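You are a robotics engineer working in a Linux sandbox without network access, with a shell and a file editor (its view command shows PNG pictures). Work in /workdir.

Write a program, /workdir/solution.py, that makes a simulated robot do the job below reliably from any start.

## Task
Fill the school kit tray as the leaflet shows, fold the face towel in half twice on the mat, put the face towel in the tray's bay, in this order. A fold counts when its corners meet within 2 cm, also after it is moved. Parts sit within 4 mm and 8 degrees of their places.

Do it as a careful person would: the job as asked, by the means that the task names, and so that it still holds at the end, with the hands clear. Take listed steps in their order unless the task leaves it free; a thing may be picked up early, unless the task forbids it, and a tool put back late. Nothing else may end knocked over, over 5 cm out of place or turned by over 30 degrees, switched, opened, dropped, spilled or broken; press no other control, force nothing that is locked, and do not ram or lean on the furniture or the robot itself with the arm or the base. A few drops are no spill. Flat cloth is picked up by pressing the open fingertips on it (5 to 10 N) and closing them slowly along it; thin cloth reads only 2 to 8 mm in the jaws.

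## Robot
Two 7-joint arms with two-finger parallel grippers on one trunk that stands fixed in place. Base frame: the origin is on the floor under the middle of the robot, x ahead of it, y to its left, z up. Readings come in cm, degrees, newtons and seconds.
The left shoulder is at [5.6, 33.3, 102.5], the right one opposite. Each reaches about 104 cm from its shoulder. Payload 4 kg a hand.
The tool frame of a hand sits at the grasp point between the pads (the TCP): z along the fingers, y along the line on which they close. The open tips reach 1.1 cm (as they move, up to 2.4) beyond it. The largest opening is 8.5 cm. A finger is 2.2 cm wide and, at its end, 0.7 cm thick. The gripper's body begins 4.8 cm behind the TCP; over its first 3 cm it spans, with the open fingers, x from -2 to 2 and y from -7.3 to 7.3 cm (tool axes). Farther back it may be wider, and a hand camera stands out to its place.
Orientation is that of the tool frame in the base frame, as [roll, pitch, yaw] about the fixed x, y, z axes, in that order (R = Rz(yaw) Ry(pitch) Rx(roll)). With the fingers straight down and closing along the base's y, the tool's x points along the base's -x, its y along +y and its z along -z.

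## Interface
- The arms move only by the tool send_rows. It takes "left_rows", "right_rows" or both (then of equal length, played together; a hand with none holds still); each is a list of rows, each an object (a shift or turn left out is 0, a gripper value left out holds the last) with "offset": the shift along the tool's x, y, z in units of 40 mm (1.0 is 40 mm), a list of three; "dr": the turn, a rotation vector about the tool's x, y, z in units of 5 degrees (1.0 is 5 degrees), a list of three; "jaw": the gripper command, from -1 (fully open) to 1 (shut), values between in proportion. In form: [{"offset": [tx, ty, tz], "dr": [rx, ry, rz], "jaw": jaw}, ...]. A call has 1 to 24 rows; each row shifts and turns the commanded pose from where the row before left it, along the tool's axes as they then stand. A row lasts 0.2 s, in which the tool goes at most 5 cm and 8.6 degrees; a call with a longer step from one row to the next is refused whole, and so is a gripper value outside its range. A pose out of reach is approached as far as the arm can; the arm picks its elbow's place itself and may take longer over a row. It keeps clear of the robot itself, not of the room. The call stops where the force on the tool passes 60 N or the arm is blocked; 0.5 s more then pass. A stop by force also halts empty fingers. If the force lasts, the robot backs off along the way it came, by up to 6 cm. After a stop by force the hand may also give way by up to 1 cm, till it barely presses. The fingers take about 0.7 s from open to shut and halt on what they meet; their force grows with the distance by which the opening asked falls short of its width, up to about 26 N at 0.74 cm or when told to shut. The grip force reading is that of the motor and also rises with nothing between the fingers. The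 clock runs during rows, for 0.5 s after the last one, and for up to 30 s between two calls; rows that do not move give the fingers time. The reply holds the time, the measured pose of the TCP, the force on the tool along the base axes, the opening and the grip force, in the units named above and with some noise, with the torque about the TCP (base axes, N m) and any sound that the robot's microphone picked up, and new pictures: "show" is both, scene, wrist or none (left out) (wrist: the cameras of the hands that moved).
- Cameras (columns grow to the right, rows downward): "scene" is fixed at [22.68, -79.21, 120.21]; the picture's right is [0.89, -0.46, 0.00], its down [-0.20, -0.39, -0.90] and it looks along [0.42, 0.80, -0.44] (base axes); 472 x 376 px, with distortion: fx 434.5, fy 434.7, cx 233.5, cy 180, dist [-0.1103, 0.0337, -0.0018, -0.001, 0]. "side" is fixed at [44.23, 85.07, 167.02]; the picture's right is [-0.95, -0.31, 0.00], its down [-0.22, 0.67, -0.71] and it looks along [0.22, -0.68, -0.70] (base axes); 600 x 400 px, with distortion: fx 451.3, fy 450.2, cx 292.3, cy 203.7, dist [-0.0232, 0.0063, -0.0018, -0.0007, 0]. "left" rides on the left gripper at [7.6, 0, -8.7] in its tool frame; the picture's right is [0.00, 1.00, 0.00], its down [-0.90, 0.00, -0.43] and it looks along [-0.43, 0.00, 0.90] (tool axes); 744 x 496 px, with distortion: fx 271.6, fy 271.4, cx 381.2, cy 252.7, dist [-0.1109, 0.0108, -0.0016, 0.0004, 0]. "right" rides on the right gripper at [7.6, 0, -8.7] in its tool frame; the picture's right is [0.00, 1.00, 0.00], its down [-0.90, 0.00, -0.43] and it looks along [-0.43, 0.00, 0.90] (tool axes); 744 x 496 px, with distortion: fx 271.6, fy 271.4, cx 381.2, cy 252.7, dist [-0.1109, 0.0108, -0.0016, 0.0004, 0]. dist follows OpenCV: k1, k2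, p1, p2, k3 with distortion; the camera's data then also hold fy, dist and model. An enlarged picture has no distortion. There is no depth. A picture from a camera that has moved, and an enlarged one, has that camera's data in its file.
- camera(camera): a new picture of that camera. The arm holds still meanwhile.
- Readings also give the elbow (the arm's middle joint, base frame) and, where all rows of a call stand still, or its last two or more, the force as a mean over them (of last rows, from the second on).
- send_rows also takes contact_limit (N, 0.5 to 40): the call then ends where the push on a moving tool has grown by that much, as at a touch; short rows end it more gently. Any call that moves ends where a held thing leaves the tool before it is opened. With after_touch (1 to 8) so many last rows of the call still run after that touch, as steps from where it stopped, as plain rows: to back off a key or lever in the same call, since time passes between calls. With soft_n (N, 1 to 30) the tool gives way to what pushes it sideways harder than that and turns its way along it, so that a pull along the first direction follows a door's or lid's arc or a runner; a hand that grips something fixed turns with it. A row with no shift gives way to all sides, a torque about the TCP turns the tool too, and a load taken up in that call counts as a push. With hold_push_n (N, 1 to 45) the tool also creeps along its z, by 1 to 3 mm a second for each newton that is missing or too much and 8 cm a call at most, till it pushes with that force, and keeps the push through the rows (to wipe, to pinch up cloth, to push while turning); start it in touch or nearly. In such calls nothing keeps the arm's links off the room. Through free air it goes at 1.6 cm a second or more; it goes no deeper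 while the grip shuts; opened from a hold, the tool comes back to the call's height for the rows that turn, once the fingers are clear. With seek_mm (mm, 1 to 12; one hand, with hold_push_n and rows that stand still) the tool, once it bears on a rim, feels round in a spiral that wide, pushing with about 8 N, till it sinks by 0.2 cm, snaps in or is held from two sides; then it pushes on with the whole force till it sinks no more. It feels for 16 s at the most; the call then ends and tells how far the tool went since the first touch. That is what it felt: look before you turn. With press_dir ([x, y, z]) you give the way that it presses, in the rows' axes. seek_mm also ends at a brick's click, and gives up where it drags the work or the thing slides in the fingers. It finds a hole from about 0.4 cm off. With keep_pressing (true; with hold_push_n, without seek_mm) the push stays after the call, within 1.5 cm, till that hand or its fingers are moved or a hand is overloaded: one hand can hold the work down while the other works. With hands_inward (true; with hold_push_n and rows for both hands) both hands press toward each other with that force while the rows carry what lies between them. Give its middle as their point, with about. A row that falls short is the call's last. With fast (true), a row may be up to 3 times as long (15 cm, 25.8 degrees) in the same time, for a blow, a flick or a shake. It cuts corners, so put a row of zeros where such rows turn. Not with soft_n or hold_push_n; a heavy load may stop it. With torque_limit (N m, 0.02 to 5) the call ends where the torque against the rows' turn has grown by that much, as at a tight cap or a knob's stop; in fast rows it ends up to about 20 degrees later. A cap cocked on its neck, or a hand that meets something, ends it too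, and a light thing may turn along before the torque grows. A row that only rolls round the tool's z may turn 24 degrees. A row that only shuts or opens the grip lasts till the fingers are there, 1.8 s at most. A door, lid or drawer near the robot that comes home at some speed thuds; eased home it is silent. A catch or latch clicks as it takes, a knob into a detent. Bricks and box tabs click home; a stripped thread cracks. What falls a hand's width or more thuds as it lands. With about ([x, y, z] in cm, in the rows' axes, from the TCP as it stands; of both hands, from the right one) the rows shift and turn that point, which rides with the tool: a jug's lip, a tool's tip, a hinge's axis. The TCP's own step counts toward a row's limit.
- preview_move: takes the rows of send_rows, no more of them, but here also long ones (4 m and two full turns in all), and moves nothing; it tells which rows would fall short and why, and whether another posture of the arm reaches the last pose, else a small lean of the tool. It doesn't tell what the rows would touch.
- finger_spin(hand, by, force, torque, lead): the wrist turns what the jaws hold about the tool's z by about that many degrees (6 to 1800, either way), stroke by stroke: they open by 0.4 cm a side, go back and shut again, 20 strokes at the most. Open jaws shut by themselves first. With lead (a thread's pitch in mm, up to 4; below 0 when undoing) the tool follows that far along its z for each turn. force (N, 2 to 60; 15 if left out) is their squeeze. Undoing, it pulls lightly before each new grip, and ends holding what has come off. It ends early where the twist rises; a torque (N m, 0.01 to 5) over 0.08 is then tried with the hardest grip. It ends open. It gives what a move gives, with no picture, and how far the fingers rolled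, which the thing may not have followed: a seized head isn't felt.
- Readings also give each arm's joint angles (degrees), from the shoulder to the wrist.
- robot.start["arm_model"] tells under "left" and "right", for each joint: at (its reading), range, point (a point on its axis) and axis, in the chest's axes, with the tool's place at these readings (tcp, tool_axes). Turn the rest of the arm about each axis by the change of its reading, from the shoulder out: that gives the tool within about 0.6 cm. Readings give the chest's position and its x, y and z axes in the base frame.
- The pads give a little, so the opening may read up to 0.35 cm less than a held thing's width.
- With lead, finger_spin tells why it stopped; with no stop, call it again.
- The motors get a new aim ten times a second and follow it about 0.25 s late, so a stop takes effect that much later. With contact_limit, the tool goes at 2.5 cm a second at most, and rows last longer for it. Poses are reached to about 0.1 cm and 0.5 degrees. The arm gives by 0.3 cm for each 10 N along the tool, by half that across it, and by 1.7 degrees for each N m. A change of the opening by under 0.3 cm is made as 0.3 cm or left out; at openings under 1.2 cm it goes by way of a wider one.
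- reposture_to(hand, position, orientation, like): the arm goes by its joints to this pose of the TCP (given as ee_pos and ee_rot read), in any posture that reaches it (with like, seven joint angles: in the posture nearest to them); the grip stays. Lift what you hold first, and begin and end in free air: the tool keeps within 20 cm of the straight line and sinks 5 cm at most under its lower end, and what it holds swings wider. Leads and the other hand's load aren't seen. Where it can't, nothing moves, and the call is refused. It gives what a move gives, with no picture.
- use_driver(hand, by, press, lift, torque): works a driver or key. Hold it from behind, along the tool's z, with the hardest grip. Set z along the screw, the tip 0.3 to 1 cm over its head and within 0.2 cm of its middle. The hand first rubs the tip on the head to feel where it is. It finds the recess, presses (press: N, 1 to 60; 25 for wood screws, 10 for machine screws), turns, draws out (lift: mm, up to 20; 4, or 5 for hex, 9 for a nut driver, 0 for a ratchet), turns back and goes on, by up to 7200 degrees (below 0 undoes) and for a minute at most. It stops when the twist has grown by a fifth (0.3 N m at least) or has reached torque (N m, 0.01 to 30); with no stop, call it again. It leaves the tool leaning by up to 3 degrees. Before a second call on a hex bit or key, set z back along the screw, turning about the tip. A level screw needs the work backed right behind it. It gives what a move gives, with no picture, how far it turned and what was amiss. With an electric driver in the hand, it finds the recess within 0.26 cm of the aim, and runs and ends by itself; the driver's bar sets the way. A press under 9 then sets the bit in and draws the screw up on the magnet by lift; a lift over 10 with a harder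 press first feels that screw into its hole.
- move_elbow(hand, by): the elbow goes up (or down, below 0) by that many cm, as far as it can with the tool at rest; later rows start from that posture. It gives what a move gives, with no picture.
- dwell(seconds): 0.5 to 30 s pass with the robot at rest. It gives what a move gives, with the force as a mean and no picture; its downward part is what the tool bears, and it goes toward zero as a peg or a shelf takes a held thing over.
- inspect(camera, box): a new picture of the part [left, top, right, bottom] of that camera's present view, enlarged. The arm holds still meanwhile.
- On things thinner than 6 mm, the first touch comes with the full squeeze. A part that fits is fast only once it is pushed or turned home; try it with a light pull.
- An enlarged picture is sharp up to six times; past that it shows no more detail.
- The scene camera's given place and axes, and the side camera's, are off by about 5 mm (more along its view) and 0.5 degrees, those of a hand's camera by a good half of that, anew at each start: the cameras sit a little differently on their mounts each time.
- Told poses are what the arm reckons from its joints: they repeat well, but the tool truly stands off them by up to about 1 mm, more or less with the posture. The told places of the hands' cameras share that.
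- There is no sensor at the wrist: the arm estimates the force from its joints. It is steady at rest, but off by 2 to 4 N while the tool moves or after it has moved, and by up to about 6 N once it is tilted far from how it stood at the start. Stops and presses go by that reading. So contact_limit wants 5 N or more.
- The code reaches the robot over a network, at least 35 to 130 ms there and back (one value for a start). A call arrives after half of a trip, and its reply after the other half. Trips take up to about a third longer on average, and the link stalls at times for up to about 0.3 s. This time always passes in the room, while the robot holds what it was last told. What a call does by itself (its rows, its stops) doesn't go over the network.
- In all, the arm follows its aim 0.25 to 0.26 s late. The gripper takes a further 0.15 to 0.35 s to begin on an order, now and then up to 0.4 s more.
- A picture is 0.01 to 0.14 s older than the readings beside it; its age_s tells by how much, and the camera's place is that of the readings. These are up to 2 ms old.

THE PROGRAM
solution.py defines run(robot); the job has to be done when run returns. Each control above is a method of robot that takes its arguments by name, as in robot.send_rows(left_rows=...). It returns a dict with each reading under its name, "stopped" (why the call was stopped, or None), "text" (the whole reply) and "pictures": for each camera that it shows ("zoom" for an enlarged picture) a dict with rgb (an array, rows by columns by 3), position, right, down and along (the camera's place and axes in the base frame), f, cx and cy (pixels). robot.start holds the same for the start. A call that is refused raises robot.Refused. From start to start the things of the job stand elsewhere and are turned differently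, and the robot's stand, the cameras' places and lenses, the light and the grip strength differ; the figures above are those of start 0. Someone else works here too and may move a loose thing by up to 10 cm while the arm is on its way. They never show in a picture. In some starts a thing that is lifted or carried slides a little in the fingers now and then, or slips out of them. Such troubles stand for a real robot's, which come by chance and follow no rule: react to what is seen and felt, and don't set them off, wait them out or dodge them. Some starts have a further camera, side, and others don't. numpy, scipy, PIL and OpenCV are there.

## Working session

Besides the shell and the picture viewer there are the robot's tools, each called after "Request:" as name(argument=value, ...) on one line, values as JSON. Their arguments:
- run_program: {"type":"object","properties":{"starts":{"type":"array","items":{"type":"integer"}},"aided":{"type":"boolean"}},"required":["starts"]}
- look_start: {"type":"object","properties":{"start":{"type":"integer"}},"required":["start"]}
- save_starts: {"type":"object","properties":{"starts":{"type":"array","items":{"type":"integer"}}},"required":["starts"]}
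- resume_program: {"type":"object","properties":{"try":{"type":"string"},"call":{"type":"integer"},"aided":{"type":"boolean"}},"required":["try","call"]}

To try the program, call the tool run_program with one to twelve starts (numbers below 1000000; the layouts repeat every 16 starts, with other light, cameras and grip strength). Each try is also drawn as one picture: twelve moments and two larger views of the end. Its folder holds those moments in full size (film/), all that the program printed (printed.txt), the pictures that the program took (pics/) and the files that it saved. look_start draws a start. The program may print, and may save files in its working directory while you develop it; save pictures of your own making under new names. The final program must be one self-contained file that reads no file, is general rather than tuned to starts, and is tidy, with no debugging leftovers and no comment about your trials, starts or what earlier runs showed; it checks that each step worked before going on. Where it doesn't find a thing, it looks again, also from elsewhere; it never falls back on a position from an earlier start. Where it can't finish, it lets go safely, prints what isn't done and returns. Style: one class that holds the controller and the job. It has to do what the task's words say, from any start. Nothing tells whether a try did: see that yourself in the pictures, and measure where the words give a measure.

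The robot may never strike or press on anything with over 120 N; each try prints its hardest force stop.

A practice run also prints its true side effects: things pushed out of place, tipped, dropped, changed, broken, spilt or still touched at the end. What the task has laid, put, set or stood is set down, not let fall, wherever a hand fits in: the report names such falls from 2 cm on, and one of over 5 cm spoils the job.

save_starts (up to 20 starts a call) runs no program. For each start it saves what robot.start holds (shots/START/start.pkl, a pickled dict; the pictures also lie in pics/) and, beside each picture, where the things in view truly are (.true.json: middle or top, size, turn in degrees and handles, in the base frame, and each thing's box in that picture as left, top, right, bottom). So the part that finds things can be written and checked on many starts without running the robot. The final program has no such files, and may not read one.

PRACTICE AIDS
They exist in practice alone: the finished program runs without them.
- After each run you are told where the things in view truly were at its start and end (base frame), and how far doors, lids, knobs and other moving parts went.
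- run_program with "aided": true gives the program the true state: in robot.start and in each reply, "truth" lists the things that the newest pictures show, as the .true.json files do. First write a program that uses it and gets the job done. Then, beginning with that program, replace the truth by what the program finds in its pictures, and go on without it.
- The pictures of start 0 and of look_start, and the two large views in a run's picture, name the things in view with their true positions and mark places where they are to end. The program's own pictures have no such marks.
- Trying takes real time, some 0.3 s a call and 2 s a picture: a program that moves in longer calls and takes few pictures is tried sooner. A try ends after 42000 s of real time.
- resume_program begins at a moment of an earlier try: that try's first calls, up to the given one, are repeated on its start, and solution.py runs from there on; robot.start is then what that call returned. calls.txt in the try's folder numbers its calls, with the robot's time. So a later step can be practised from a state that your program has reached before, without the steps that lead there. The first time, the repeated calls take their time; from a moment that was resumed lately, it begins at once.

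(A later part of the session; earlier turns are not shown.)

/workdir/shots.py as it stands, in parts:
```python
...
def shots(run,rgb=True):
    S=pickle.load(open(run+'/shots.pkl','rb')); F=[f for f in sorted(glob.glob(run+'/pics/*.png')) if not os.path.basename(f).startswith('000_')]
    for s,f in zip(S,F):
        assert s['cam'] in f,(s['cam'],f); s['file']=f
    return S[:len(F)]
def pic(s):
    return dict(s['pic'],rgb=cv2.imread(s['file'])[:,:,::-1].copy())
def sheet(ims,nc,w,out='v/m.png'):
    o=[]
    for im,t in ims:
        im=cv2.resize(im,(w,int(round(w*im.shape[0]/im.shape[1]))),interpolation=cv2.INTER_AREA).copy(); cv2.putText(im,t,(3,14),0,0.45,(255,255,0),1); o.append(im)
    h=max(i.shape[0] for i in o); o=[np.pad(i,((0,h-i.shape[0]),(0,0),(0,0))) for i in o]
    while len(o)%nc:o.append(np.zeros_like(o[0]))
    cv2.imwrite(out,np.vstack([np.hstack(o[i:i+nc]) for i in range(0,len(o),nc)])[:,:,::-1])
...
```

Request:
run_program(starts=[34,35,36,39,41,42,45,46,21,51,52,61], aided=true)

```text
start 34: the program ran to its end; ended at 94 s after 51 calls; force stops 0; side effects: none; picture: runs/035_start34/film.png
truly, at the start (base frame, cm): crayon box middle [32.7, 72.0, 77.7], turned 179.0 degrees; yellow squared notebook middle [51.5, 68.9, 80.6], turned -42.0 degrees; eraser middle [28.1, 68.3, 75.8], turned -66.0 degrees; pencil tube middle [36.0, 51.7, 78.0], turned -53.0 degrees; glue stick middle [25.9, 58.4, 77.2], turned -82.0 degrees; highlighter middle [30.2, 62.4, 77.5], turned -19.0 degrees; face towel middle [55.1, 44.1, 73.3], its own corners [[32.9, 43.3, 73.3], [55.1, 22.8, 73.4], [76.1, 44.7, 73.3], [53.8, 64.8, 74.0]], 100% lying open; mat top [57.4, 43.9, 73.0], turned -45.0 degrees; tray's bay top [75.4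, 17.4, 73.4], turned -45.0 degrees; notebook stand middle [51.5, 68.9, 74.6], turned -42.0 degrees
truly, at the end (base frame, cm): crayon box middle [32.7, 72.0, 77.7], turned 179.0 degrees; yellow squared notebook middle [51.5, 68.9, 80.6], turned -42.0 degrees; eraser middle [28.1, 68.3, 75.8], turned -66.0 degrees; pencil tube middle [36.0, 51.7, 78.0], turned -53.0 degrees; glue stick middle [25.9, 58.4, 77.2], turned -82.0 degrees; highlighter middle [30.2, 62.4, 77.5], turned -19.0 degrees; face towel middle [61.4, 39.0, 73.7], its own corners [[45.7, 31.4, 73.3], [46.6, 32.1, 74.8], [65.9, 55.0, 74.5], [65.5, 54.3, 73.5]], 52% lying open; mat top [57.4, 43.9, 73.0], turned -45.0 degrees; tray's bay top [75.4, 17.4, 73.4], turned -45.0 degrees; kit tray middle [78.9, 20.9, 74.7], turned -45.0 degrees; notebook stand middle [51.5, 68.9, 74.6], turned -42.0 degrees; leaflet middle [81.2, 61.7, 86.3], turned -39.0 degrees
ERROR Failed('the towel is not where it was')
real 457

start 35: the program ran to its end; ended at 88 s after 51 calls; force stops 0; side effects: none; picture: runs/035_start35/film.png
truly, at the start (base frame, cm): crayon box middle [65.9, 22.9, 77.7], turned -142.0 degrees; yellow squared notebook middle [84.7, 19.8, 80.6], turned -121.0 degrees; eraser middle [76.1, 23.3, 75.8], turned -97.0 degrees; pencil tube middle [64.7, 15.3, 78.0], turned -20.0 degrees; glue stick middle [67.1, 31.4, 77.2], turned -101.0 degrees; highlighter middle [55.4, 26.0, 77.5], turned -110.0 degrees; face towel middle [72.0, -6.9, 73.3], its own corners [[58.3, 10.6, 73.3], [54.7, -19.4, 73.4], [84.8, -23.7, 73.3], [88.4, 6.3, 73.6]], 100% lying open; mat top [71.6, -4.5, 73.0], turned -90.0 degrees; tray's bay top [65.6, -36.0, 73.4], turned -90.0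 degrees; kit tray middle [70.6, -36.0, 74.7], turned -90.0 degrees
truly, at the end (base frame, cm): crayon box middle [65.9, 22.9, 77.7], turned -142.0 degrees; yellow squared notebook middle [84.7, 19.8, 80.6], turned -121.0 degrees; eraser middle [76.1, 23.3, 75.8], turned -97.0 degrees; pencil tube middle [64.7, 15.3, 78.0], turned -20.0 degrees; glue stick middle [67.1, 31.4, 77.2], turned -101.0 degrees; highlighter middle [55.4, 26.0, 77.5], turned -110.0 degrees; face towel middle [65.7, -5.6, 73.6], its own corners [[74.5, 9.4, 74.2], [72.3, -20.1, 73.6], [70.7, -21.5, 73.3], [73.8, 8.5, 73.4]], 54% lying open; mat top [71.6, -4.5, 73.0], turned -90.0 degrees; tray's bay top [65.6, -36.0, 73.4], turned -90.0 degrees; kit tray middle [70.6, -36.0, 74.7], turned -90.0 degrees; leaflet middle [100.4, -12.6, 86.3], turned -91.0 degrees; tall riser middle [18.0, 80.5, 79.0], turned 0.0 degrees; notebook stand middle [84.7, 19.8, 74.6], turned -121.0 degrees
truly, parts that move: left steel cupboard door turns from 0 (shut) to 105 (open) degrees: 0 at the start, 0 to 0 on the way, 0 at the end
ERROR Failed('the towel is not where it was')
real 427

start 36: the program ran to its end; ended at 171 s after 93 calls; force stops 0; side effects: none; picture: runs/035_start36/film.png
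truly, at the start (base frame, cm): crayon box middle [75.8, 25.6, 77.7], turned 145.0 degrees; yellow squared notebook middle [73.8, 36.3, 80.6], turned -117.0 degrees; eraser middle [61.7, 43.8, 75.8], turned -84.0 degrees; pencil tube middle [64.0, 33.7, 78.0], turned -138.0 degrees; glue stick middle [65.6, 40.4, 77.2], turned -79.0 degrees; highlighter middle [67.6, 47.4, 77.5], turned -79.0 degrees; face towel middle [70.9, 3.6, 73.3], its own corners [[53.2, 17.0, 73.3], [57.5, -13.0, 73.4], [87.6, -9.2, 73.3], [83.3, 20.6, 73.6]], 100% lying open; mat top [71.6, 5.5, 73.0], turned -90.0 degrees; tray's bay top [65.6, -26.0, 73.4], turned -90.0 degrees; notebook stand middle [73.8, 36.3, 74.6], turned -117.0 degrees
truly, at the end (base frame, cm): crayon box middle [75.8, 25.6, 77.7], turned 145.0 degrees; yellow squared notebook middle [73.8, 36.3, 80.6], turned -117.0 degrees; eraser middle [61.7, 43.8, 75.8], turned -84.0 degrees; pencil tube middle [64.0, 33.7, 78.0], turned -138.0 degrees; glue stick middle [65.6, 40.4, 77.2], turned -79.0 degrees; highlighter middle [67.6, 47.4, 77.5], turned -79.0 degrees; face towel middle [65.8, -27.6, 74.9], its own corners [[58.7, -19.5, 73.8], [58.0, -20.7, 75.0], [59.1, -20.5, 75.8], [60.2, -20.0, 73.8]], 26% lying open; mat top [71.6, 5.5, 73.0], turned -90.0 degrees; tray's bay top [65.6, -26.0, 73.4], turned -90.0 degrees; kit tray middle [70.6, -26.0, 74.7], turned -90.0 degrees; notebook stand middle [73.8, 36.3, 74.6], turned -117.0 degrees
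truly, parts that move: left steel cupboard door turns from 0 (shut) to 105 (open) degrees: 0 at the start, 0 to 0 on the way, 0 at the end
real 1144

start 39: the program ran to its end; ended at 97 s after 50 calls; force stops 0; side effects: none; picture: runs/035_start39/film.png
truly, at the start (base frame, cm): crayon box middle [37.3, 51.1, 77.7], turned 96.0 degrees; yellow squared notebook middle [45.6, 67.7, 80.6], turned -8.0 degrees; eraser middle [30.1, 75.1, 75.8], turned -47.0 degrees; pencil tube middle [32.7, 61.6, 78.0], turned -121.0 degrees; glue stick middle [24.0, 54.2, 77.2], turned -35.0 degrees; highlighter middle [25.8, 71.3, 77.5], turned -47.0 degrees; face towel middle [58.3, 41.8, 73.3], its own corners [[36.3, 39.0, 73.3], [60.3, 20.6, 73.4], [79.2, 44.4, 73.3], [55.2, 62.7, 73.6]], 100% lying open; mat top [57.4, 43.9, 73.0], turned -45.0 degrees; tray's bay top [75.4, 17.4, 73.4], turned -45.0 degrees; notebook stand middle [45.6, 67.7, 74.6], turned -8.0 degrees
truly, at the end (base frame, cm): crayon box middle [37.3, 51.1, 77.7], turned 96.0 degrees; yellow squared notebook middle [45.6, 67.7, 80.6], turned -8.0 degrees; eraser middle [30.1, 75.1, 75.8], turned -47.0 degrees; pencil tube middle [32.7, 61.6, 78.0], turned -121.0 degrees; glue stick middle [24.0, 54.2, 77.2], turned -35.0 degrees; highlighter middle [25.8, 71.3, 77.5], turned -47.0 degrees; face towel middle [61.7, 39.0, 73.7], its own corners [[46.3, 30.4, 73.3], [47.6, 31.5, 74.7], [64.4, 55.2, 74.5], [64.4, 54.8, 73.5]], 51% lying open; mat top [57.4, 43.9, 73.0], turned -45.0 degrees; tray's bay top [75.4, 17.4, 73.4], turned -45.0 degrees; kit tray middle [78.9, 20.9, 74.7], turned -45.0 degrees; leaflet middle [78.9, 60.8, 86.3], turned -46.0 degrees; notebook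 stand middle [45.6, 67.7, 74.6], turned -8.0 degrees
ERROR Failed('the towel is not where it was')
real 479

start 41: the program ran to its end; ended at 88 s after 51 calls; force stops 0; side effects: none; picture: runs/035_start41/film.png
truly, at the start (base frame, cm): crayon box middle [29.1, 71.6, 77.7], turned -64.0 degrees; yellow squared notebook middle [47.2, 74.9, 80.6], turned -84.0 degrees; eraser middle [25.5, 65.9, 75.8], turned -77.0 degrees; pencil tube middle [42.6, 63.5, 78.0], turned 87.0 degrees; glue stick middle [34.9, 58.6, 77.2], turned -74.0 degrees; highlighter middle [22.2, 62.5, 77.5], turned -50.0 degrees; face towel middle [60.6, 45.9, 73.3], its own corners [[38.5, 44.1, 73.3], [61.5, 24.6, 73.4], [81.6, 47.3, 73.3], [58.6, 66.9, 73.6]], 100% lying open; mat top [57.4, 43.9, 73.0], turned -45.0 degrees; tray's bay top [75.4, 17.4, 73.4], turned -45.0 degrees; notebook stand middle [47.2, 74.9, 74.6], turned -84.0 degrees
truly, at the end (base frame, cm): crayon box middle [29.1, 71.6, 77.7], turned -64.0 degrees; yellow squared notebook middle [47.2, 74.9, 80.6], turned -84.0 degrees; eraser middle [25.5, 65.9, 75.8], turned -77.0 degrees; pencil tube middle [42.6, 63.5, 78.0], turned 87.0 degrees; glue stick middle [34.9, 58.6, 77.2], turned -74.0 degrees; highlighter middle [22.2, 62.5, 77.5], turned -50.0 degrees; face towel middle [63.2, 40.3, 73.7], its own corners [[47.7, 32.3, 73.3], [48.5, 33.3, 74.8], [67.6, 56.4, 74.5], [66.9, 55.9, 73.6]], 52% lying open; mat top [57.4, 43.9, 73.0], turned -45.0 degrees; tray's bay top [75.4, 17.4, 73.4], turned -45.0 degrees; kit tray middle [78.9, 20.9, 74.7], turned -45.0 degrees; leaflet middle [83.9, 60.9, 86.3], turned -47.0 degrees
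ERROR Failed('the towel is not where it was')
real 458

start 42: the program ran to its end; ended at 184 s after 94 calls; force stops 0; side effects: none; picture: runs/035_start42/film.png
truly, at the start (base frame, cm): crayon box middle [61.7, 32.2, 77.7], turned -85.0 degrees; yellow squared notebook middle [77.4, 20.4, 80.6], turned -113.0 degrees; eraser middle [71.9, 36.0, 75.8], turned -119.0 degrees; pencil tube middle [66.2, 23.7, 78.0], turned -22.0 degrees; glue stick middle [55.7, 17.4, 77.2], turned -90.0 degrees; highlighter middle [67.0, 36.2, 77.5], turned -79.0 degrees; face towel middle [70.7, -7.5, 73.3], its own corners [[56.2, 9.3, 73.3], [54.0, -20.9, 73.4], [84.3, -23.6, 73.3], [86.4, 6.5, 73.6]], 100% lying open; mat top [71.6, -4.5, 73.0], turned -90.0 degrees; tray's bay top [65.6, -36.0, 73.4], turned -90.0 degrees; notebook stand middle [77.4, 20.4, 74.6], turned -113.0 degrees
truly, at the end (base frame, cm): crayon box middle [61.7, 32.2, 77.7], turned -85.0 degrees; yellow squared notebook middle [77.4, 20.4, 80.6], turned -113.0 degrees; eraser middle [71.9, 36.0, 75.8], turned -119.0 degrees; pencil tube middle [66.2, 23.7, 78.0], turned -22.0 degrees; glue stick middle [55.7, 17.4, 77.2], turned -90.0 degrees; highlighter middle [67.0, 36.2, 77.5], turned -79.0 degrees; face towel middle [66.5, -35.9, 74.7], its own corners [[60.0, -27.6, 74.0], [59.5, -28.5, 75.3], [60.8, -28.2, 75.9], [60.8, -27.8, 73.7]], 28% lying open; mat top [71.6, -4.5, 73.0], turned -90.0 degrees; tray's bay top [65.6, -36.0, 73.4], turned -90.0 degrees; kit tray middle [70.6, -36.0, 74.7], turned -90.0 degrees; tall riser middle [18.0, 80.5, 79.0], turned 0.0 degrees
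truly, parts that move: left steel cupboard door turns from 0 (shut) to 105 (open) degrees: 0 at the start, 0 to 0 on the way, 0 at the end
real 1340

start 45: the program ran to its end; ended at 114 s after 64 calls; force stops 0; side effects: none; picture: runs/035_start45/film.png
truly, at the start (base frame, cm): crayon box middle [59.8, 51.5, 77.7], turned 126.0 degrees; yellow squared notebook middle [75.4, 35.7, 80.6], turned -59.0 degrees; eraser middle [64.2, 35.3, 75.8], turned -108.0 degrees; pencil tube middle [76.8, 47.1, 78.0], turned -54.0 degrees; glue stick middle [61.4, 27.9, 77.2], turned -107.0 degrees; highlighter middle [70.8, 48.4, 77.5], turned -125.0 degrees; face towel middle [69.4, 4.6, 73.3], its own corners [[53.5, 20.1, 73.3], [54.0, -10.1, 73.4], [84.3, -10.3, 73.3], [83.9, 19.9, 73.6]], 100% lying open; mat top [71.6, 5.5, 73.0], turned -90.0 degrees; tray's bay top [65.6, -26.0, 73.4], turned -90.0 degrees; tall riser middle [18.0, 90.5, 79.0], turned 0.0 degrees; purple notebook pack middle [17.5, 98.5, 83.9], turned 0.0 degrees; kit tray middle [70.6, -26.0, 74.7], turned -90.0 degrees; blue notebook pack middle [17.5, 104.5, 83.9], turned 0.0 degrees; tall riser middle [4.0, 90.5, 79.0], turned 0.0 degrees
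truly, at the end (base frame, cm): crayon box middle [59.8, 51.5, 77.7], turned 126.0 degrees; yellow squared notebook middle [75.4, 35.7, 80.6], turned -59.0 degrees; eraser middle [64.2, 35.3, 75.8], turned -108.0 degrees; pencil tube middle [76.8, 47.1, 78.0], turned -54.0 degrees; glue stick middle [61.4, 27.9, 77.2], turned -107.0 degrees; highlighter middle [70.8, 48.4, 77.5], turned -125.0 degrees; face towel middle [67.0, 6.4, 74.2], its own corners [[73.1, 17.0, 74.0], [73.4, 12.7, 75.8], [74.9, -9.3, 74.5], [72.7, 16.6, 73.4]], 38% lying open; mat top [71.6, 5.5, 73.0], turned -90.0 degrees; tray's bay top [65.6, -26.0, 73.4], turned -90.0 degrees; left steel cupboard door middle [70.7, -73.8, 92.0], turned to 0.0 degrees (shut 0.0, open 105.0); notebook stand middle [75.4, 35.7, 74.6], turned -59.0 degrees
truly, parts that move: left steel cupboard door turns from 0 (shut) to 105 (open) degrees: 0 at the start, 0 to 0 on the way, 0 at the end
ERROR Failed('the towel does not lie folded twice')
real 690

start 46: the program ran to its end; ended at 171 s after 91 calls; force stops 0; side effects: none; picture: runs/035_start46/film.png
truly, at the start (base frame, cm): crayon box middle [57.0, 25.9, 77.7], turned -162.0 degrees; yellow squared notebook middle [79.3, 32.8, 80.6], turned -64.0 degrees; eraser middle [73.0, 45.2, 75.8], turned -72.0 degrees; pencil tube middle [63.9, 51.0, 78.0], turned -29.0 degrees; glue stick middle [66.5, 29.3, 77.2], turned -67.0 degrees; highlighter middle [66.7, 40.0, 77.5], turned -84.0 degrees; face towel middle [74.3, 2.7, 73.3], its own corners [[58.0, 17.8, 73.3], [59.2, -12.4, 73.4], [89.6, -11.8, 73.3], [88.4, 18.4, 73.6]], 100% lying open; mat top [71.6, 5.5, 73.0], turned -90.0 degrees; tray's bay top [65.6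, -26.0, 73.4], turned -90.0 degrees; tall riser middle [18.0, 90.5, 79.0], turned 0.0 degrees; purple notebook pack middle [17.5, 98.5, 83.9], turned 0.0 degrees; blue notebook pack middle [17.5, 104.5, 83.9], turned 0.0 degrees
truly, at the end (base frame, cm): crayon box middle [57.0, 25.9, 77.7], turned -162.0 degrees; yellow squared notebook middle [79.3, 32.8, 80.6], turned -64.0 degrees; eraser middle [73.0, 45.2, 75.8], turned -72.0 degrees; pencil tube middle [63.9, 51.0, 78.0], turned -29.0 degrees; glue stick middle [66.5, 29.3, 77.2], turned -67.0 degrees; highlighter middle [66.7, 40.0, 77.5], turned -84.0 degrees; face towel middle [66.6, -27.5, 74.6], its own corners [[58.3, -19.9, 73.9], [58.6, -20.1, 75.1], [59.8, -20.5, 75.6], [60.7, -21.0, 73.7]], 28% lying open; mat top [71.6, 5.5, 73.0], turned -90.0 degrees; tray's bay top [65.6, -26.0, 73.4], turned -90.0 degrees; kit tray middle [70.6, -26.0, 74.7], turned -90.0 degrees
truly, parts that move: left steel cupboard door turns from 0 (shut) to 105 (open) degrees: 0 at the start, 0 to 0 on the way, 0 at the end
real 1103

start 21: the program ran to its end; ended at 163 s after 90 calls; force stops 0; side effects: none; picture: runs/035_start21/film.png
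truly, at the start (base frame, cm): crayon box middle [75.2, 49.1, 77.7], turned -162.0 degrees; yellow squared notebook middle [70.4, 36.2, 80.6], turned -109.0 degrees; eraser middle [61.9, 45.5, 75.8], turned -98.0 degrees; pencil tube middle [59.9, 54.2, 78.0], turned 66.0 degrees; glue stick middle [66.1, 44.6, 77.2], turned -92.0 degrees; highlighter middle [69.6, 49.3, 77.5], turned -86.0 degrees; face towel middle [71.3, 8.2, 73.3], its own corners [[55.7, 24.0, 73.3], [55.6, -6.3, 73.4], [86.0, -6.9, 73.3], [86.0, 23.3, 73.6]], 100% lying open; mat top [71.6, 10.5, 73.0], turned -90.0 degrees; tray's bay top [65.6, -21.0, 73.4], turned -90.0 degrees; notebook stand middle [70.4, 36.2, 74.6], turned -109.0 degrees
truly, at the end (base frame, cm): crayon box middle [75.2, 49.1, 77.7], turned -162.0 degrees; yellow squared notebook middle [70.4, 36.2, 80.6], turned -109.0 degrees; eraser middle [61.9, 45.5, 75.8], turned -98.0 degrees; pencil tube middle [59.9, 54.2, 78.0], turned 66.0 degrees; glue stick middle [66.1, 44.6, 77.2], turned -92.0 degrees; highlighter middle [69.6, 49.3, 77.5], turned -86.0 degrees; face towel middle [66.7, -22.6, 75.2], its own corners [[58.0, -14.3, 73.7], [56.6, -18.4, 75.0], [58.6, -15.6, 75.7], [67.8, -15.7, 73.8]], 28% lying open; mat top [71.6, 10.5, 73.0], turned -90.0 degrees; tray's bay top [65.6, -21.0, 73.4], turned -90.0 degrees; kit tray middle [70.6, -21.0, 74.7], turned -90.0 degrees; notebook stand middle [70.4, 36.2, 74.6], turned -109.0 degrees
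truly, parts that move: left steel cupboard door turns from 0 (shut) to 105 (open) degrees: 0 at the start, 0 to 0 on the way, 0 at the end
ERROR Failed('the towel does not lie folded twice')
real 1074

start 51: the program ran to its end; ended at 173 s after 93 calls; force stops 0; side effects: none; picture: runs/035_start51/film.png
truly, at the start (base frame, cm): crayon box middle [65.9, 22.9, 77.7], turned -142.0 degrees; yellow squared notebook middle [84.7, 19.8, 80.6], turned -121.0 degrees; eraser middle [76.1, 23.3, 75.8], turned -97.0 degrees; pencil tube middle [64.7, 15.3, 78.0], turned -20.0 degrees; glue stick middle [67.1, 31.4, 77.2], turned -101.0 degrees; highlighter middle [55.4, 26.0, 77.5], turned -110.0 degrees; face towel middle [72.0, -6.9, 73.3], its own corners [[58.3, 10.6, 73.3], [54.7, -19.4, 73.4], [84.8, -23.7, 73.3], [88.4, 6.3, 73.6]], 100% lying open; mat top [71.6, -4.5, 73.0], turned -90.0 degrees; tray's bay top [65.6, -36.0, 73.4], turned -90.0 degrees; kit tray middle [70.6, -36.0, 74.7], turned -90.0 degrees; notebook stand middle [84.7, 19.8, 74.6], turned -121.0 degrees
truly, at the end (base frame, cm): crayon box middle [65.9, 22.9, 77.7], turned -142.0 degrees; yellow squared notebook middle [84.7, 19.8, 80.6], turned -121.0 degrees; eraser middle [76.1, 23.3, 75.8], turned -97.0 degrees; pencil tube middle [64.7, 15.3, 78.0], turned -20.0 degrees; glue stick middle [67.1, 31.4, 77.2], turned -101.0 degrees; highlighter middle [55.4, 26.0, 77.5], turned -110.0 degrees; face towel middle [65.3, -38.1, 74.7], its own corners [[58.0, -30.1, 74.0], [57.5, -31.6, 74.9], [58.6, -31.0, 75.6], [59.1, -30.3, 73.8]], 27% lying open; mat top [71.6, -4.5, 73.0], turned -90.0 degrees; tray's bay top [65.6, -36.0, 73.4], turned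 -90.0 degrees; kit tray middle [70.6, -36.0, 74.7], turned -90.0 degrees
truly, parts that move: left steel cupboard door turns from 0 (shut) to 105 (open) degrees: 0 at the start, 0 to 0 on the way, 0 at the end
real 1154

start 52: the program ran to its end; ended at 179 s after 93 calls; force stops 0; side effects: none; picture: runs/035_start52/film.png
truly, at the start (base frame, cm): crayon box middle [75.8, 25.6, 77.7], turned 145.0 degrees; yellow squared notebook middle [73.8, 36.3, 80.6], turned -117.0 degrees; eraser middle [61.7, 43.8, 75.8], turned -84.0 degrees; pencil tube middle [64.0, 33.7, 78.0], turned -138.0 degrees; glue stick middle [65.6, 40.4, 77.2], turned -79.0 degrees; highlighter middle [67.6, 47.4, 77.5], turned -79.0 degrees; face towel middle [70.9, 3.6, 73.3], its own corners [[53.2, 17.0, 73.3], [57.5, -13.0, 73.4], [87.6, -9.2, 73.3], [83.3, 20.6, 73.6]], 100% lying open; mat top [71.6, 5.5, 73.0], turned -90.0 degrees; tray's bay top [65.6, -26.0, 73.4], turned -90.0 degrees; notebook stand middle [73.8, 36.3, 74.6], turned -117.0 degrees
truly, at the end (base frame, cm): crayon box middle [75.8, 25.6, 77.7], turned 145.0 degrees; yellow squared notebook middle [73.8, 36.3, 80.6], turned -117.0 degrees; eraser middle [61.7, 43.8, 75.8], turned -84.0 degrees; pencil tube middle [64.0, 33.7, 78.0], turned -138.0 degrees; glue stick middle [65.6, 40.4, 77.2], turned -79.0 degrees; highlighter middle [67.6, 47.4, 77.5], turned -79.0 degrees; face towel middle [67.2, -26.6, 74.9], its own corners [[59.1, -18.9, 73.7], [58.1, -20.0, 74.0], [58.6, -19.3, 74.9], [68.7, -20.6, 73.7]], 29% lying open; mat top [71.6, 5.5, 73.0], turned -90.0 degrees; tray's bay top [65.6, -26.0, 73.4], turned -90.0 degrees; kit tray middle [70.6, -26.0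, 74.7], turned -90.0 degrees; notebook stand middle [73.8, 36.3, 74.6], turned -117.0 degrees
truly, parts that move: left steel cupboard door turns from 0 (shut) to 105 (open) degrees: 0 at the start, 0 to 0 on the way, 0 at the end
real 1034

start 61: the program ran to its end; ended at 167 s after 91 calls; force stops 0; side effects: none; picture: runs/035_start61/film.png
truly, at the start (base frame, cm): crayon box middle [59.8, 51.5, 77.7], turned 126.0 degrees; yellow squared notebook middle [75.4, 35.7, 80.6], turned -59.0 degrees; eraser middle [64.2, 35.3, 75.8], turned -108.0 degrees; pencil tube middle [76.8, 47.1, 78.0], turned -54.0 degrees; glue stick middle [61.4, 27.9, 77.2], turned -107.0 degrees; highlighter middle [70.8, 48.4, 77.5], turned -125.0 degrees; face towel middle [69.4, 4.6, 73.3], its own corners [[53.5, 20.1, 73.3], [54.0, -10.1, 73.4], [84.3, -10.3, 73.3], [83.9, 19.9, 73.6]], 100% lying open; mat top [71.6, 5.5, 73.0], turned -90.0 degrees; tray's bay top [65.6, -26.0, 73.4], turned -90.0 degrees; tall riser middle [18.0, 90.5, 79.0], turned 0.0 degrees; kit tray middle [70.6, -26.0, 74.7], turned -90.0 degrees; purple notebook pack middle [17.5, 98.5, 83.9], turned 0.0 degrees; blue notebook pack middle [17.5, 104.5, 83.9], turned 0.0 degrees; tall riser middle [4.0, 90.5, 79.0], turned 0.0 degrees; red notebook pack middle [4.5, 98.5, 83.9], turned 0.0 degrees
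truly, at the end (base frame, cm): crayon box middle [59.8, 51.5, 77.7], turned 126.0 degrees; yellow squared notebook middle [75.4, 35.7, 80.6], turned -59.0 degrees; eraser middle [64.2, 35.3, 75.8], turned -108.0 degrees; pencil tube middle [76.8, 47.1, 78.0], turned -54.0 degrees; glue stick middle [61.4, 27.9, 77.2], turned -107.0 degrees; highlighter middle [70.8, 48.4, 77.5], turned -125.0 degrees; face towel middle [66.1, -26.4, 74.7], its own corners [[59.0, -18.7, 74.1], [58.4, -19.7, 75.0], [59.7, -19.0, 75.8], [59.9, -18.4, 74.0]], 27% lying open; mat top [71.6, 5.5, 73.0], turned -90.0 degrees; tray's bay top [65.6, -26.0, 73.4], turned -90.0 degrees; kit tray middle [70.6, -26.0, 74.7], turned -90.0 degrees; notebook stand middle [75.4, 35.7, 74.6], turned -59.0 degrees
truly, parts that move: left steel cupboard door turns from 0 (shut) to 105 (open) degrees: 0 at the start, 0 to 0 on the way, 0 at the end
real 1101
```

```bash
cd /workdir; python ts.py 035 pos slack2 lx | cut -c1-220; sed -n 2p runs/035_start34/log.txt; for s in 34 35 39 41; do echo == $s; grep -E "CORNER|cloth|GATHER" runs/035_start$s/log.txt | tail -4 | cut -c1-170; grep -B3 "^Traceback" runs/035_start$s/log.txt | cut -c1-150; done; grep -H -E "CLAMP|GATHER|PINCH" runs/035_*/log.txt | sed 's/runs.035_start//; s/.log.txt//' | awk -F: '{a[$1]=a[$1]" | "substr($2,1,22)} END{for(k in a) print k,a[k]}'
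```

```text
035  21 L5  pos=4    slack2=0    lx=0.5  f1 0[ 0.4 -0.4] 1-2[ 0.6 -2.1] | mv-1.3 0[ 0.4 -0.4] 1[ 1.6 -2.9] 2[-0.6 -1.4] 3.3 | 4.2 11.5 w L0.44 R0.44 L0.83 c1 is R
035  34 L2  pos=7.4  slack2=0    lx=0.5  ERROR Failed('the towel is not where it was')
035  35 L3  pos=4    slack2=0    lx=0.5  ERROR Failed('the towel is not where it was')
035  36 L4  pos=4    slack2=0.6  lx=2    f1 0[ 0.4  0.0] 1-2[ 1.1 -0.3] | mv-1.3 0[ 0.3  0.1] 1[ 0.7 -0.8] 2[-1.1 -0.6] 1.8 | 1.9 2.3 2.3 w L0.43 R0.43 R0.81 c1 is R
035  39 L7  pos=7.4  slack2=0.6  lx=2    ERROR Failed('the towel is not where it was')
035  41 L9  pos=7.4  slack2=0    lx=0.5  ERROR Failed('the towel is not where it was')
035  42 L10 pos=7.4  slack2=0.6  lx=0.5  f1 0[ 0.2 -0.1] 1-2[ 1.2 -0.3] | mv-1.7 0[ 0.2  0.1] 1[ 0.6 -1.0] 2[-0.8 -1.0] 1.5 | 2.4 1.5 1.5 w L0.44 R0.44 R0.77 c1 is R
035  45 L13 pos=4    slack2=0    lx=2    f1 0[ 0.7  0.3] 1-2[ 1.4  1.6] | mv-1.0 0[ 0.4  0.4] 1[-3.9  0.7] 2[-25.9  2.0] 26.4 |  w L0.59 R0.59 L0.66 c1 is R
035  46 L14 pos=4    slack2=0    lx=2    f1 0[ 1.3  0.3] 1-2[ 1.5  0.8] | mv-0.8 0[ 1.3  0.2] 1[ 1.0  0.4] 2[-0.4 -0.4] 1.8 | 1.8 2.6 2.6 w L0.44 R0.40 L0.97 c1 is R
035  51 L3  pos=4    slack2=0.6  lx=0.5  f1 0[ 0.2 -0.0] 1-2[ 1.1 -0.4] | mv-1.0 0[ 0.1  0.1] 1[ 0.7 -1.0] 2[-1.2 -0.5] 1.9 | 2.0 2.1 2.1 w L0.45 R0.53 R0.77 c1 is R
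035  52 L4  pos=7.4  slack2=0.6  lx=0.5  f1 0[ 0.6 -0.6] 1-2[ 2.0 -0.3] | mv-1.3 0[ 0.6 -0.6] 1[ 1.5 -1.4] 2[ 0.8 -1.3] 2.0 | 3.0 10.6 10.6 w L0.51 R0.41 R0.65 c1 is R
035  61 L13 pos=7.4  slack2=0.6  lx=0.5  f1 0[ 0.3  0.1] 1-2[ 1.3 -0.4] | mv-1.4 0[ 0.3  0.1] 1[ 0.7 -0.7] 2[-0.8 -0.3] 1.6 | 1.7 2.0 2.0 w L0.65 R0.44 L0.83 c1 is R
/workdir/runs/035_start34
== 34
GATHER1 -0.5626175781368972
   cloth [61.26 39.26 73.  ] yaw 49.8 tilt 0.0 [31.76 15.03]
   CORNER left 1 1.0 vs expected [-0.04 -2.25  0.  ] vs truth (2, array([ 0.03, -1.97])) (3, array([ 0.82, -1.83]))
   CORNER left -1 1.0 vs expected [-0.08 -0.22  0.  ] vs truth (0, array([ 0.13, -0.2 ])) (1, array([-0.99,  0.04]))
      err [0.05 0.   0.01] [ 0.22 -0.18  0.26]
51 picture left corner
   CORNER left -1 1.0 vs expected [-0.08 -0.22  0.  ] vs truth (0, array([ 0.13, -0.2 ])) (1, array([-0.99,  0.04]))
Traceback (most recent call last):
== 35
GATHER1 -0.5730218903086498
   cloth [65.69 -5.47 73.  ] yaw 85.4 tilt 0.0 [31.14 15.31]
   CORNER right 1 -1.0 vs expected [0.09 0.16 0.  ] vs truth (0, array([0.13, 0.15])) (3, array([ 1.08, -0.48]))
   CORNER right -1 -1.0 vs expected [ 1.23 -1.73  0.  ] vs truth (1, array([ 0.12, -0.02])) (2, array([ 1.65, -1.51]))
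      err [-0.06  0.02  0.02] [ 0.09 -0.11  0.21]
51 picture right corner
   CORNER right -1 -1.0 vs expected [ 1.23 -1.73  0.  ] vs truth (1, array([ 0.12, -0.02])) (2, array([ 1.65, -1.51]))
Traceback (most recent call last):
== 39
GATHER1 -0.5385130295896849
   cloth [62.13 39.43 73.  ] yaw 54.3 tilt 0.0 [32.34 14.84]
   CORNER left 1 1.0 vs expected [-0.49 -2.45  0.  ] vs truth (2, array([-0.02, -2.51])) (3, array([ 0.31, -2.27]))
   CORNER left -1 1.0 vs expected [-0.12 -0.05  0.  ] vs truth (0, array([ 0.34, -0.21])) (1, array([-1.31,  0.21]))
      err [-0.07 -0.05  0.09] [ 0.15 -0.11 -0.01]
50 picture left corner
   CORNER left -1 1.0 vs expected [-0.12 -0.05  0.  ] vs truth (0, array([ 0.34, -0.21])) (1, array([-1.31,  0.21]))
Traceback (most recent call last):
== 41
GATHER1 -0.44308625476457575
   cloth [63.4  40.63 73.  ] yaw 50.8 tilt 0.0 [32.04 15.19]
   CORNER left 1 1.0 vs expected [-0.38 -2.6   0.  ] vs truth (2, array([ 0.25, -2.59])) (3, array([ 1.08, -2.82]))
   CORNER left -1 1.0 vs expected [-0.05 -0.14  0.  ] vs truth (0, array([ 0.36, -0.31])) (1, array([-0.92, -0.32]))
      err [-0.01  0.02  0.05] [ 0.34  0.11 -0.32]
51 picture left corner
   CORNER left -1 1.0 vs expected [-0.05 -0.14  0.  ] vs truth (0, array([ 0.36, -0.31])) (1, array([-0.92, -0.32]))
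Traceback (most recent call last):
21  | PINCH [0.44, 0.44] | GATHER1 0.383845919779 | PINCH [0.83] | GATHER2 1.416659049188 | CLAMP 0.88
34  | PINCH [0.41, 0.51] | GATHER1 -0.56261757813
35  | PINCH [0.44, 0.36] | GATHER1 -0.57302189030
36  | PINCH [0.43, 0.43] | GATHER1 0.105097577483 | PINCH [0.81] | GATHER2 1.593148321738 | CLAMP 1.13
39  | PINCH [0.4, 0.4] | GATHER1 -0.53851302958
41  | PINCH [0.4, 0.45] | GATHER1 -0.44308625476
42  | PINCH [0.44, 0.44] | GATHER1 -0.15443005183 | PINCH [0.77] | GATHER2 1.617234153063 | CLAMP 1.17
45  | PINCH [0.59, 0.59] | GATHER1 0.107869914615 | PINCH [0.66] | GATHER2 1.469875039661
46  | PINCH [0.44, 0.4] | GATHER1 -0.30202260998 | PINCH [0.97] | GATHER2 1.326381057444 | CLAMP 0.92
51  | PINCH [0.45, 0.53] | GATHER1 -0.03093475790 | PINCH [0.77] | GATHER2 1.504009590544 | CLAMP 1.15
52  | PINCH [0.51, 0.41] | GATHER1 0.309722038185 | PINCH [0.65] | GATHER2 1.291059090950 | CLAMP 0.81
61  | PINCH [0.65, 0.44] | GATHER1 0.079366696276 | PINCH [0.83] | GATHER2 1.562404535106 | CLAMP 1.28
```

```bash
cd /workdir; cat shots.py pv.py | head -50; ls runs/035_start21/pics | tr '\n' ' '; grep picture runs/035_start21/log.txt | tr '\n' ';'; for s in 21 35 45 46 36 42; do echo; echo $s; grep -E "^TOWEL" runs/035_start$s/log.txt | cut -c7-150; done
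```

```text
import pickle,glob,cv2,numpy as np,os
def shots(run,rgb=True):
    S=pickle.load(open(run+'/shots.pkl','rb')); F=[f for f in sorted(glob.glob(run+'/pics/*.png')) if not os.path.basename(f).startswith('000_')]
    for s,f in zip(S,F):
        assert s['cam'] in f,(s['cam'],f); s['file']=f
    return S[:len(F)]
def pic(s):
    return dict(s['pic'],rgb=cv2.imread(s['file'])[:,:,::-1].copy())
def sheet(ims,nc,w,out='v/m.png'):
    o=[]
    for im,t in ims:
        im=cv2.resize(im,(w,int(round(w*im.shape[0]/im.shape[1]))),interpolation=cv2.INTER_AREA).copy(); cv2.putText(im,t,(3,14),0,0.45,(255,255,0),1); o.append(im)
    h=max(i.shape[0] for i in o); o=[np.pad(i,((0,h-i.shape[0]),(0,0),(0,0))) for i in o]
    while len(o)%nc:o.append(np.zeros_like(o[0]))
    cv2.imwrite(out,np.vstack([np.hstack(o[i:i+nc]) for i in range(0,len(o),nc)])[:,:,::-1])
if __name__=='__main__':
    import sys
    S={s['n']:s for s in shots(sys.argv[1])}
    sheet([(pic(S[int(n)])['rgb'],'%s %s'%(n,S[int(n)]['tag'])) for n in sys.argv[4:]],int(sys.argv[2]),int(sys.argv[3]))
import sys,glob,cv2
from shots import sheet
run,nc,w=sys.argv[1:4]
F=[f for k in sys.argv[4:] for f in sorted(glob.glob('runs/%s/%s*.png'%(run,k if '/' in k else 'pics/'+k)))]
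sheet([(cv2.imread(f)[:,:,::-1],f.split('/')[-1]) for f in F],int(nc),int(w))
000_left.json 000_left.png 000_right.json 000_right.png 000_scene.json 000_scene.png 000_side.json 000_side.png 005_left.json 005_left.png 007_right.json 007_right.png 012_zoom.json 012_zoom.png 017_zoom.json 017_zoom.png 020_zoom.json 020_zoom.png 023_left.json 023_left.png 029_left.json 029_left.png 031_right.json 031_right.png 036_zoom.json 036_zoom.png 039_left.json 039_left.png 042_right.json 042_right.png 044_zoom.json 044_zoom.png 054_left.json 054_left.png 057_left.json 057_left.png 061_left.json 061_left.png 066_zoom.json 066_zoom.png 069_left.json 069_left.png 072_zoom.json 072_zoom.png 078_left.json 078_left.png 090_left.json 090_left.png 095_zoom.json 095_zoom.png 097_zoom.json 097_zoom.png 101_zoom.json 101_zoom.png 106_right.json 106_right.png 112_right.json 112_right.png 4 picture left ;6 picture right ;10 picture zoom calibrate;14 picture zoom calibrate;16 picture zoom calibrate;19 picture left see towel;23 picture left corner;25 picture right corner;29 picture zoom pinched1;32 picture left corner;34 picture right corner;36 picture zoom down2;43 picture left see towel;46 picture left corner;49 picture left corner;53 picture zoom pinched2;56 picture left corner;58 picture zoom down1;63 picture left down1;72 picture left see towel;76 picture zoom under;78 picture zoom up;81 picture zoom clamped;85 picture right laid;90 picture right see towel;
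21
seen0.5 [[55.7, 24.0, 73.3], [55.6, -6.3, 73.4], [86.0, -6.9, 73.3], [86.0, 23.3, 73.6]] 73.6 1.0 spread 43.3
pinched1 [[57.7, 23.0, 73.2], [57.5, -5.2, 74.8], [82.9, -7.6, 73.3], [84.6, 22.6, 73.6]] 74.8 0.95 spread 39.6
down2 [[68.2, 23.1, 74.4], [65.5, -5.6, 76.0], [71.0, -7.8, 73.3], [72.5, 22.2, 73.5]] 76.0 0.52 spread 31.0
seen1.0 [[71.9, 22.7, 74.2], [68.9, -7.1, 74.1], [71.0, -7.8, 73.3], [72.3, 22.3, 73.5]] 75.2 0.52 spread 30.5
pinched2 [[72.5, 21.1, 74.2], [69.9, -5.4, 74.3], [69.8, -7.5, 73.3], [72.9, 20.7, 73.5]] 76.5 0.5 spread 28.7
down1 [[72.4, 21.4, 74.1], [70.6, 17.3, 76.2], [70.8, 15.6, 75.2], [72.8, 21.0, 73.5]] 78.5 0.27 spread 6.0
seen1.8 [[72.4, 21.4, 74.1], [70.0, 22.7, 75.1], [71.4, 20.5, 75.3], [72.8, 21.0, 73.5]] 77.7 0.27 spread 3.3
seen1.8 [[46.6, 14.2, 69.9], [46.0, 11.2, 73.6], [46.6, 13.7, 73.8], [48.1, 14.8, 68.4]] 77.4 0.26 spread 4.2
under [[46.6, 14.2, 69.9], [46.0, 11.2, 73.6], [46.6, 13.7, 73.9], [48.2, 14.8, 68.4]] 77.4 0.26 spread 4.2
up [[49.3, 14.2, 74.9], [47.6, 10.9, 78.4], [49.0, 14.1, 80.0], [49.0, 15.6, 69.8]] 80.7 0.25 spread 4.9
clamped [[50.0, 14.8, 76.3], [48.1, 11.1, 77.9], [48.8, 13.2, 78.5], [49.0, 14.6, 67.7]] 78.5 0.24 spread 4.2
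laid [[62.1, -16.9, 77.3], [58.2, -19.7, 78.9], [60.2, -17.5, 79.5], [67.8, -15.7, 73.7]] 79.5 0.25 spread 10.4
seen1.8 [[58.0, -14.3, 73.7], [56.6, -18.4, 75.0], [58.6, -15.6, 75.7], [67.8, -15.7, 73.8]] 78.6 0.28 spread 11.5

35
seen0.5 [[58.3, 10.6, 73.3], [54.7, -19.4, 73.4], [84.8, -23.7, 73.3], [88.4, 6.3, 73.6]] 73.6 1.0 spread 43.3
pinched1 [[60.1, 10.3, 73.3], [56.7, -19.1, 74.2], [83.2, -23.5, 73.3], [86.8, 6.6, 73.6]] 74.5 0.97 spread 40.9
down2 [[70.6, 10.5, 74.5], [66.6, -19.5, 75.3], [70.7, -21.4, 73.3], [73.9, 8.6, 73.5]] 75.7 0.52 spread 31.9
seen1.0 [[74.5, 9.4, 74.2], [72.3, -20.1, 73.6], [70.7, -21.5, 73.3], [73.8, 8.5, 73.4]] 74.8 0.54 spread 31.1

45
seen0.5 [[53.5, 20.1, 73.3], [54.0, -10.1, 73.4], [84.3, -10.3, 73.3], [83.9, 19.9, 73.6]] 73.6 1.0 spread 43.3
pinched1 [[55.5, 19.3, 73.3], [55.7, -9.5, 73.9], [81.8, -11.0, 73.3], [82.5, 19.3, 73.5]] 74.6 0.95 spread 40.1
down2 [[67.8, 18.8, 74.4], [67.0, -10.6, 75.2], [71.7, -11.9, 73.3], [71.8, 17.6, 73.6]] 75.7 0.51 spread 30.9
seen1.0 [[72.2, 18.3, 74.2], [73.7, -10.8, 73.3], [72.1, -12.2, 73.3], [71.9, 17.6, 73.4]] 74.7 0.53 spread 30.5
pinched2 [[73.1, 16.6, 74.2], [73.8, -10.1, 73.5], [72.4, -11.0, 73.3], [72.7, 16.2, 73.4]] 75.6 0.5 spread 27.6
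down1 [[73.0, 17.1, 74.0], [73.0, 12.1, 74.9], [75.0, -9.0, 74.6], [72.6, 16.7, 73.4]] 77.2 0.37 spread 26.2
seen1.8 [[73.1, 17.0, 74.0], [73.4, 12.7, 75.8], [74.9, -9.3, 74.5], [72.7, 16.6, 73.4]] 77.0 0.38 spread 26.4

46
seen0.5 [[58.0, 17.8, 73.3], [59.2, -12.4, 73.4], [89.6, -11.8, 73.3], [88.4, 18.4, 73.6]] 73.6 1.0 spread 43.3
pinched1 [[60.0, 17.8, 73.3], [61.2, -11.9, 73.8], [88.0, -11.9, 73.3], [86.9, 18.3, 73.6]] 74.6 0.97 spread 40.8
down2 [[68.1, 20.0, 74.5], [68.5, -10.3, 74.9], [73.2, -11.2, 73.3], [71.9, 18.7, 73.5]] 75.7 0.53 spread 31.6
seen1.0 [[72.2, 20.2, 74.0], [74.1, -9.4, 73.7], [73.4, -10.9, 73.3], [72.0, 18.9, 73.4]] 74.8 0.53 spread 31.1
pinched2 [[72.6, 18.8, 74.1], [73.6, -10.5, 74.3], [72.6, -11.3, 73.3], [72.4, 17.5, 73.4]] 76.3 0.51 spread 30.1
down1 [[72.4, 19.4, 74.0], [73.0, 13.4, 76.6], [71.3, 12.2, 75.5], [72.3, 18.1, 73.5]] 78.1 0.28 spread 7.3
seen1.8 [[72.4, 19.4, 73.8], [72.7, 19.1, 75.4], [71.9, 17.7, 75.4], [72.3, 18.1, 73.3]] 77.7 0.28 spread 1.8
seen1.8 [[46.6, 2.5, 71.3], [46.0, 2.7, 73.8], [47.3, 2.9, 74.9], [47.7, 3.2, 71.1]] 77.5 0.27 spread 1.8
under [[46.6, 2.5, 71.3], [46.0, 2.7, 73.8], [47.3, 2.9, 74.9], [47.7, 3.2, 71.1]] 77.5 0.27 spread 1.8
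up [[46.8, 2.3, 77.0], [47.5, 2.5, 78.3], [49.8, 4.9, 80.0], [48.8, 3.2, 75.4]] 80.4 0.26 spread 4.0
clamped [[48.4, 2.3, 77.9], [48.7, 2.3, 78.6], [49.6, 2.6, 78.1], [50.6, 3.0, 75.4]] 78.6 0.24 spread 2.3
laid [[60.5, -21.5, 79.0], [60.5, -21.9, 79.5], [61.3, -22.2, 78.9], [62.4, -22.4, 76.3]] 79.5 0.25 spread 2.1
seen1.8 [[58.3, -19.9, 73.9], [58.6, -20.1, 75.1], [59.8, -20.5, 75.6], [60.7, -21.0, 73.7]] 76.5 0.28 spread 2.6
final [[58.3, -19.9, 73.9], [58.6, -20.1, 75.1], [59.8, -20.5, 75.6], [60.7, -21.0, 73.7]] 76.5 0.28 spread 2.6

36
seen0.5 [[53.2, 17.0, 73.3], [57.5, -13.0, 73.4], [87.6, -9.2, 73.3], [83.3, 20.6, 73.6]] 73.6 1.0 spread 43.2
pinched1 [[55.2, 16.4, 73.2], [59.1, -11.9, 74.5], [85.6, -9.8, 73.3], [81.8, 20.2, 73.5]] 74.5 0.98 spread 40.1
down2 [[66.4, 18.1, 74.4], [69.0, -10.5, 75.5], [74.1, -12.0, 73.3], [70.3, 18.0, 73.5]] 75.6 0.54 spread 31.1
seen1.0 [[70.3, 18.4, 74.3], [73.6, -10.9, 74.0], [74.0, -12.0, 73.3], [70.3, 18.0, 73.4]] 74.7 0.54 spread 30.6
pinched2 [[71.1, 16.9, 74.2], [73.5, -10.6, 73.9], [72.9, -12.1, 73.3], [71.1, 16.6, 73.4]] 75.4 0.51 spread 29.1
down1 [[71.1, 17.2, 74.0], [71.2, 12.2, 76.1], [70.5, 10.4, 75.6], [71.1, 16.9, 73.4]] 77.8 0.27 spread 6.8
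seen1.8 [[71.1, 17.1, 74.0], [70.1, 17.4, 75.2], [70.5, 15.6, 75.8], [71.0, 16.8, 73.4]] 77.7 0.27 spread 1.8
seen1.8 [[46.8, 4.4, 71.3], [46.4, 2.9, 74.1], [47.6, 4.0, 75.6], [47.3, 4.6, 70.6]] 77.3 0.26 spread 1.9
under [[46.6, 4.5, 71.7], [46.4, 3.0, 74.1], [52.3, 3.9, 75.6], [47.2, 4.7, 70.7]] 77.5 0.27 spread 6.0
up [[47.6, 4.6, 76.4], [47.5, 2.9, 77.7], [48.7, 3.8, 77.8], [48.9, 4.8, 75.7]] 77.9 0.26 spread 2.4
clamped [[48.5, 4.3, 78.0], [48.6, 2.9, 78.5], [49.6, 3.9, 78.3], [50.0, 4.8, 76.4]] 78.5 0.23 spread 2.4
laid [[60.7, -21.5, 79.0], [59.8, -22.6, 79.5], [61.1, -22.6, 79.2], [62.1, -22.0, 77.4]] 79.5 0.23 spread 2.4
seen1.8 [[58.7, -19.5, 73.8], [58.0, -20.7, 75.0], [59.1, -20.5, 75.8], [60.2, -20.0, 73.8]] 78.0 0.26 spread 2.3
final [[58.7, -19.5, 73.8], [58.0, -20.7, 75.0], [59.1, -20.5, 75.8], [60.2, -20.0, 73.8]] 78.0 0.26 spread 2.3

42
seen0.5 [[56.2, 9.3, 73.3], [54.0, -20.9, 73.4], [84.3, -23.6, 73.3], [86.4, 6.5, 73.6]] 73.6 1.0 spread 43.3
pinched1 [[58.1, 8.3, 73.2], [56.0, -20.0, 74.8], [82.4, -23.7, 73.3], [84.9, 6.5, 73.6]] 74.8 0.98 spread 40.2
down2 [[69.6, 9.0, 74.4], [66.3, -19.0, 76.0], [70.8, -21.8, 73.3], [73.4, 8.3, 73.5]] 76.0 0.54 spread 30.8
seen1.0 [[73.3, 8.5, 74.4], [70.4, -20.6, 73.9], [70.6, -21.8, 73.3], [73.4, 8.3, 73.5]] 74.7 0.54 spread 30.4
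pinched2 [[73.1, 7.3, 74.3], [69.5, -21.6, 74.2], [69.6, -21.8, 73.6], [73.2, 7.1, 73.5]] 75.5 0.51 spread 29.3
down1 [[73.5, 7.0, 74.0], [71.9, 1.3, 76.4], [71.3, 0.0, 75.9], [73.4, 6.8, 73.4]] 78.2 0.27 spread 7.3
seen1.8 [[73.4, 6.8, 74.0], [72.4, 7.3, 75.0], [72.2, 5.9, 75.5], [73.3, 6.6, 73.4]] 77.2 0.28 spread 1.5
seen1.8 [[46.9, -1.4, 70.4], [46.3, -2.6, 72.3], [47.0, -1.5, 73.5], [48.2, -1.1, 68.9]] 76.8 0.28 spread 2.4
under [[46.9, -1.4, 70.4], [46.3, -2.6, 72.3], [47.0, -1.5, 73.5], [48.2, -1.1, 68.9]] 76.8 0.28 spread 2.4
up [[48.8, -1.3, 75.3], [47.6, -2.5, 78.7], [48.6, -1.3, 79.0], [50.1, -1.0, 74.0]] 79.0 0.27 spread 2.9
clamped [[49.7, -1.3, 76.4], [47.9, -2.2, 78.9], [48.9, -0.9, 79.0], [50.9, -1.0, 74.6]] 79.0 0.25 spread 3.2
laid [[62.9, -30.8, 77.4], [60.9, -30.4, 79.9], [62.5, -30.2, 80.0], [63.9, -31.4, 75.6]] 80.0 0.24 spread 3.2
seen1.8 [[60.0, -27.6, 74.0], [59.5, -28.5, 75.3], [60.8, -28.2, 75.9], [60.8, -27.8, 73.7]] 76.6 0.28 spread 1.5
final [[60.0, -27.6, 74.0], [59.5, -28.5, 75.3], [60.8, -28.2, 75.9], [60.8, -27.8, 73.7]] 76.6 0.28 spread 1.5
```

```bash
cd /workdir; cat > tg.py <<'E'
import sys,glob
from shots import *
# tg.py ncols width run starts(comma) tags...
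nc,w,run,starts=sys.argv[1:5]; ims=[]
for st in starts.split(','):
    S=shots('runs/%s_start%s'%(run,st))
    for tag in sys.argv[5:]:
        tag,_,k=tag.partition(':')
        m=[s for s in S if s['tag'].replace(' ','_')==tag]
        if m: ims.append((pic(m[int(k or 0)])['rgb'],'%s %s'%(st,tag)))
sheet(ims,int(nc),int(w))
E
python tg.py 4 470 035 21,45,46,42 pinched1 down2 pinched2 down1
```

```text
(no output)
```

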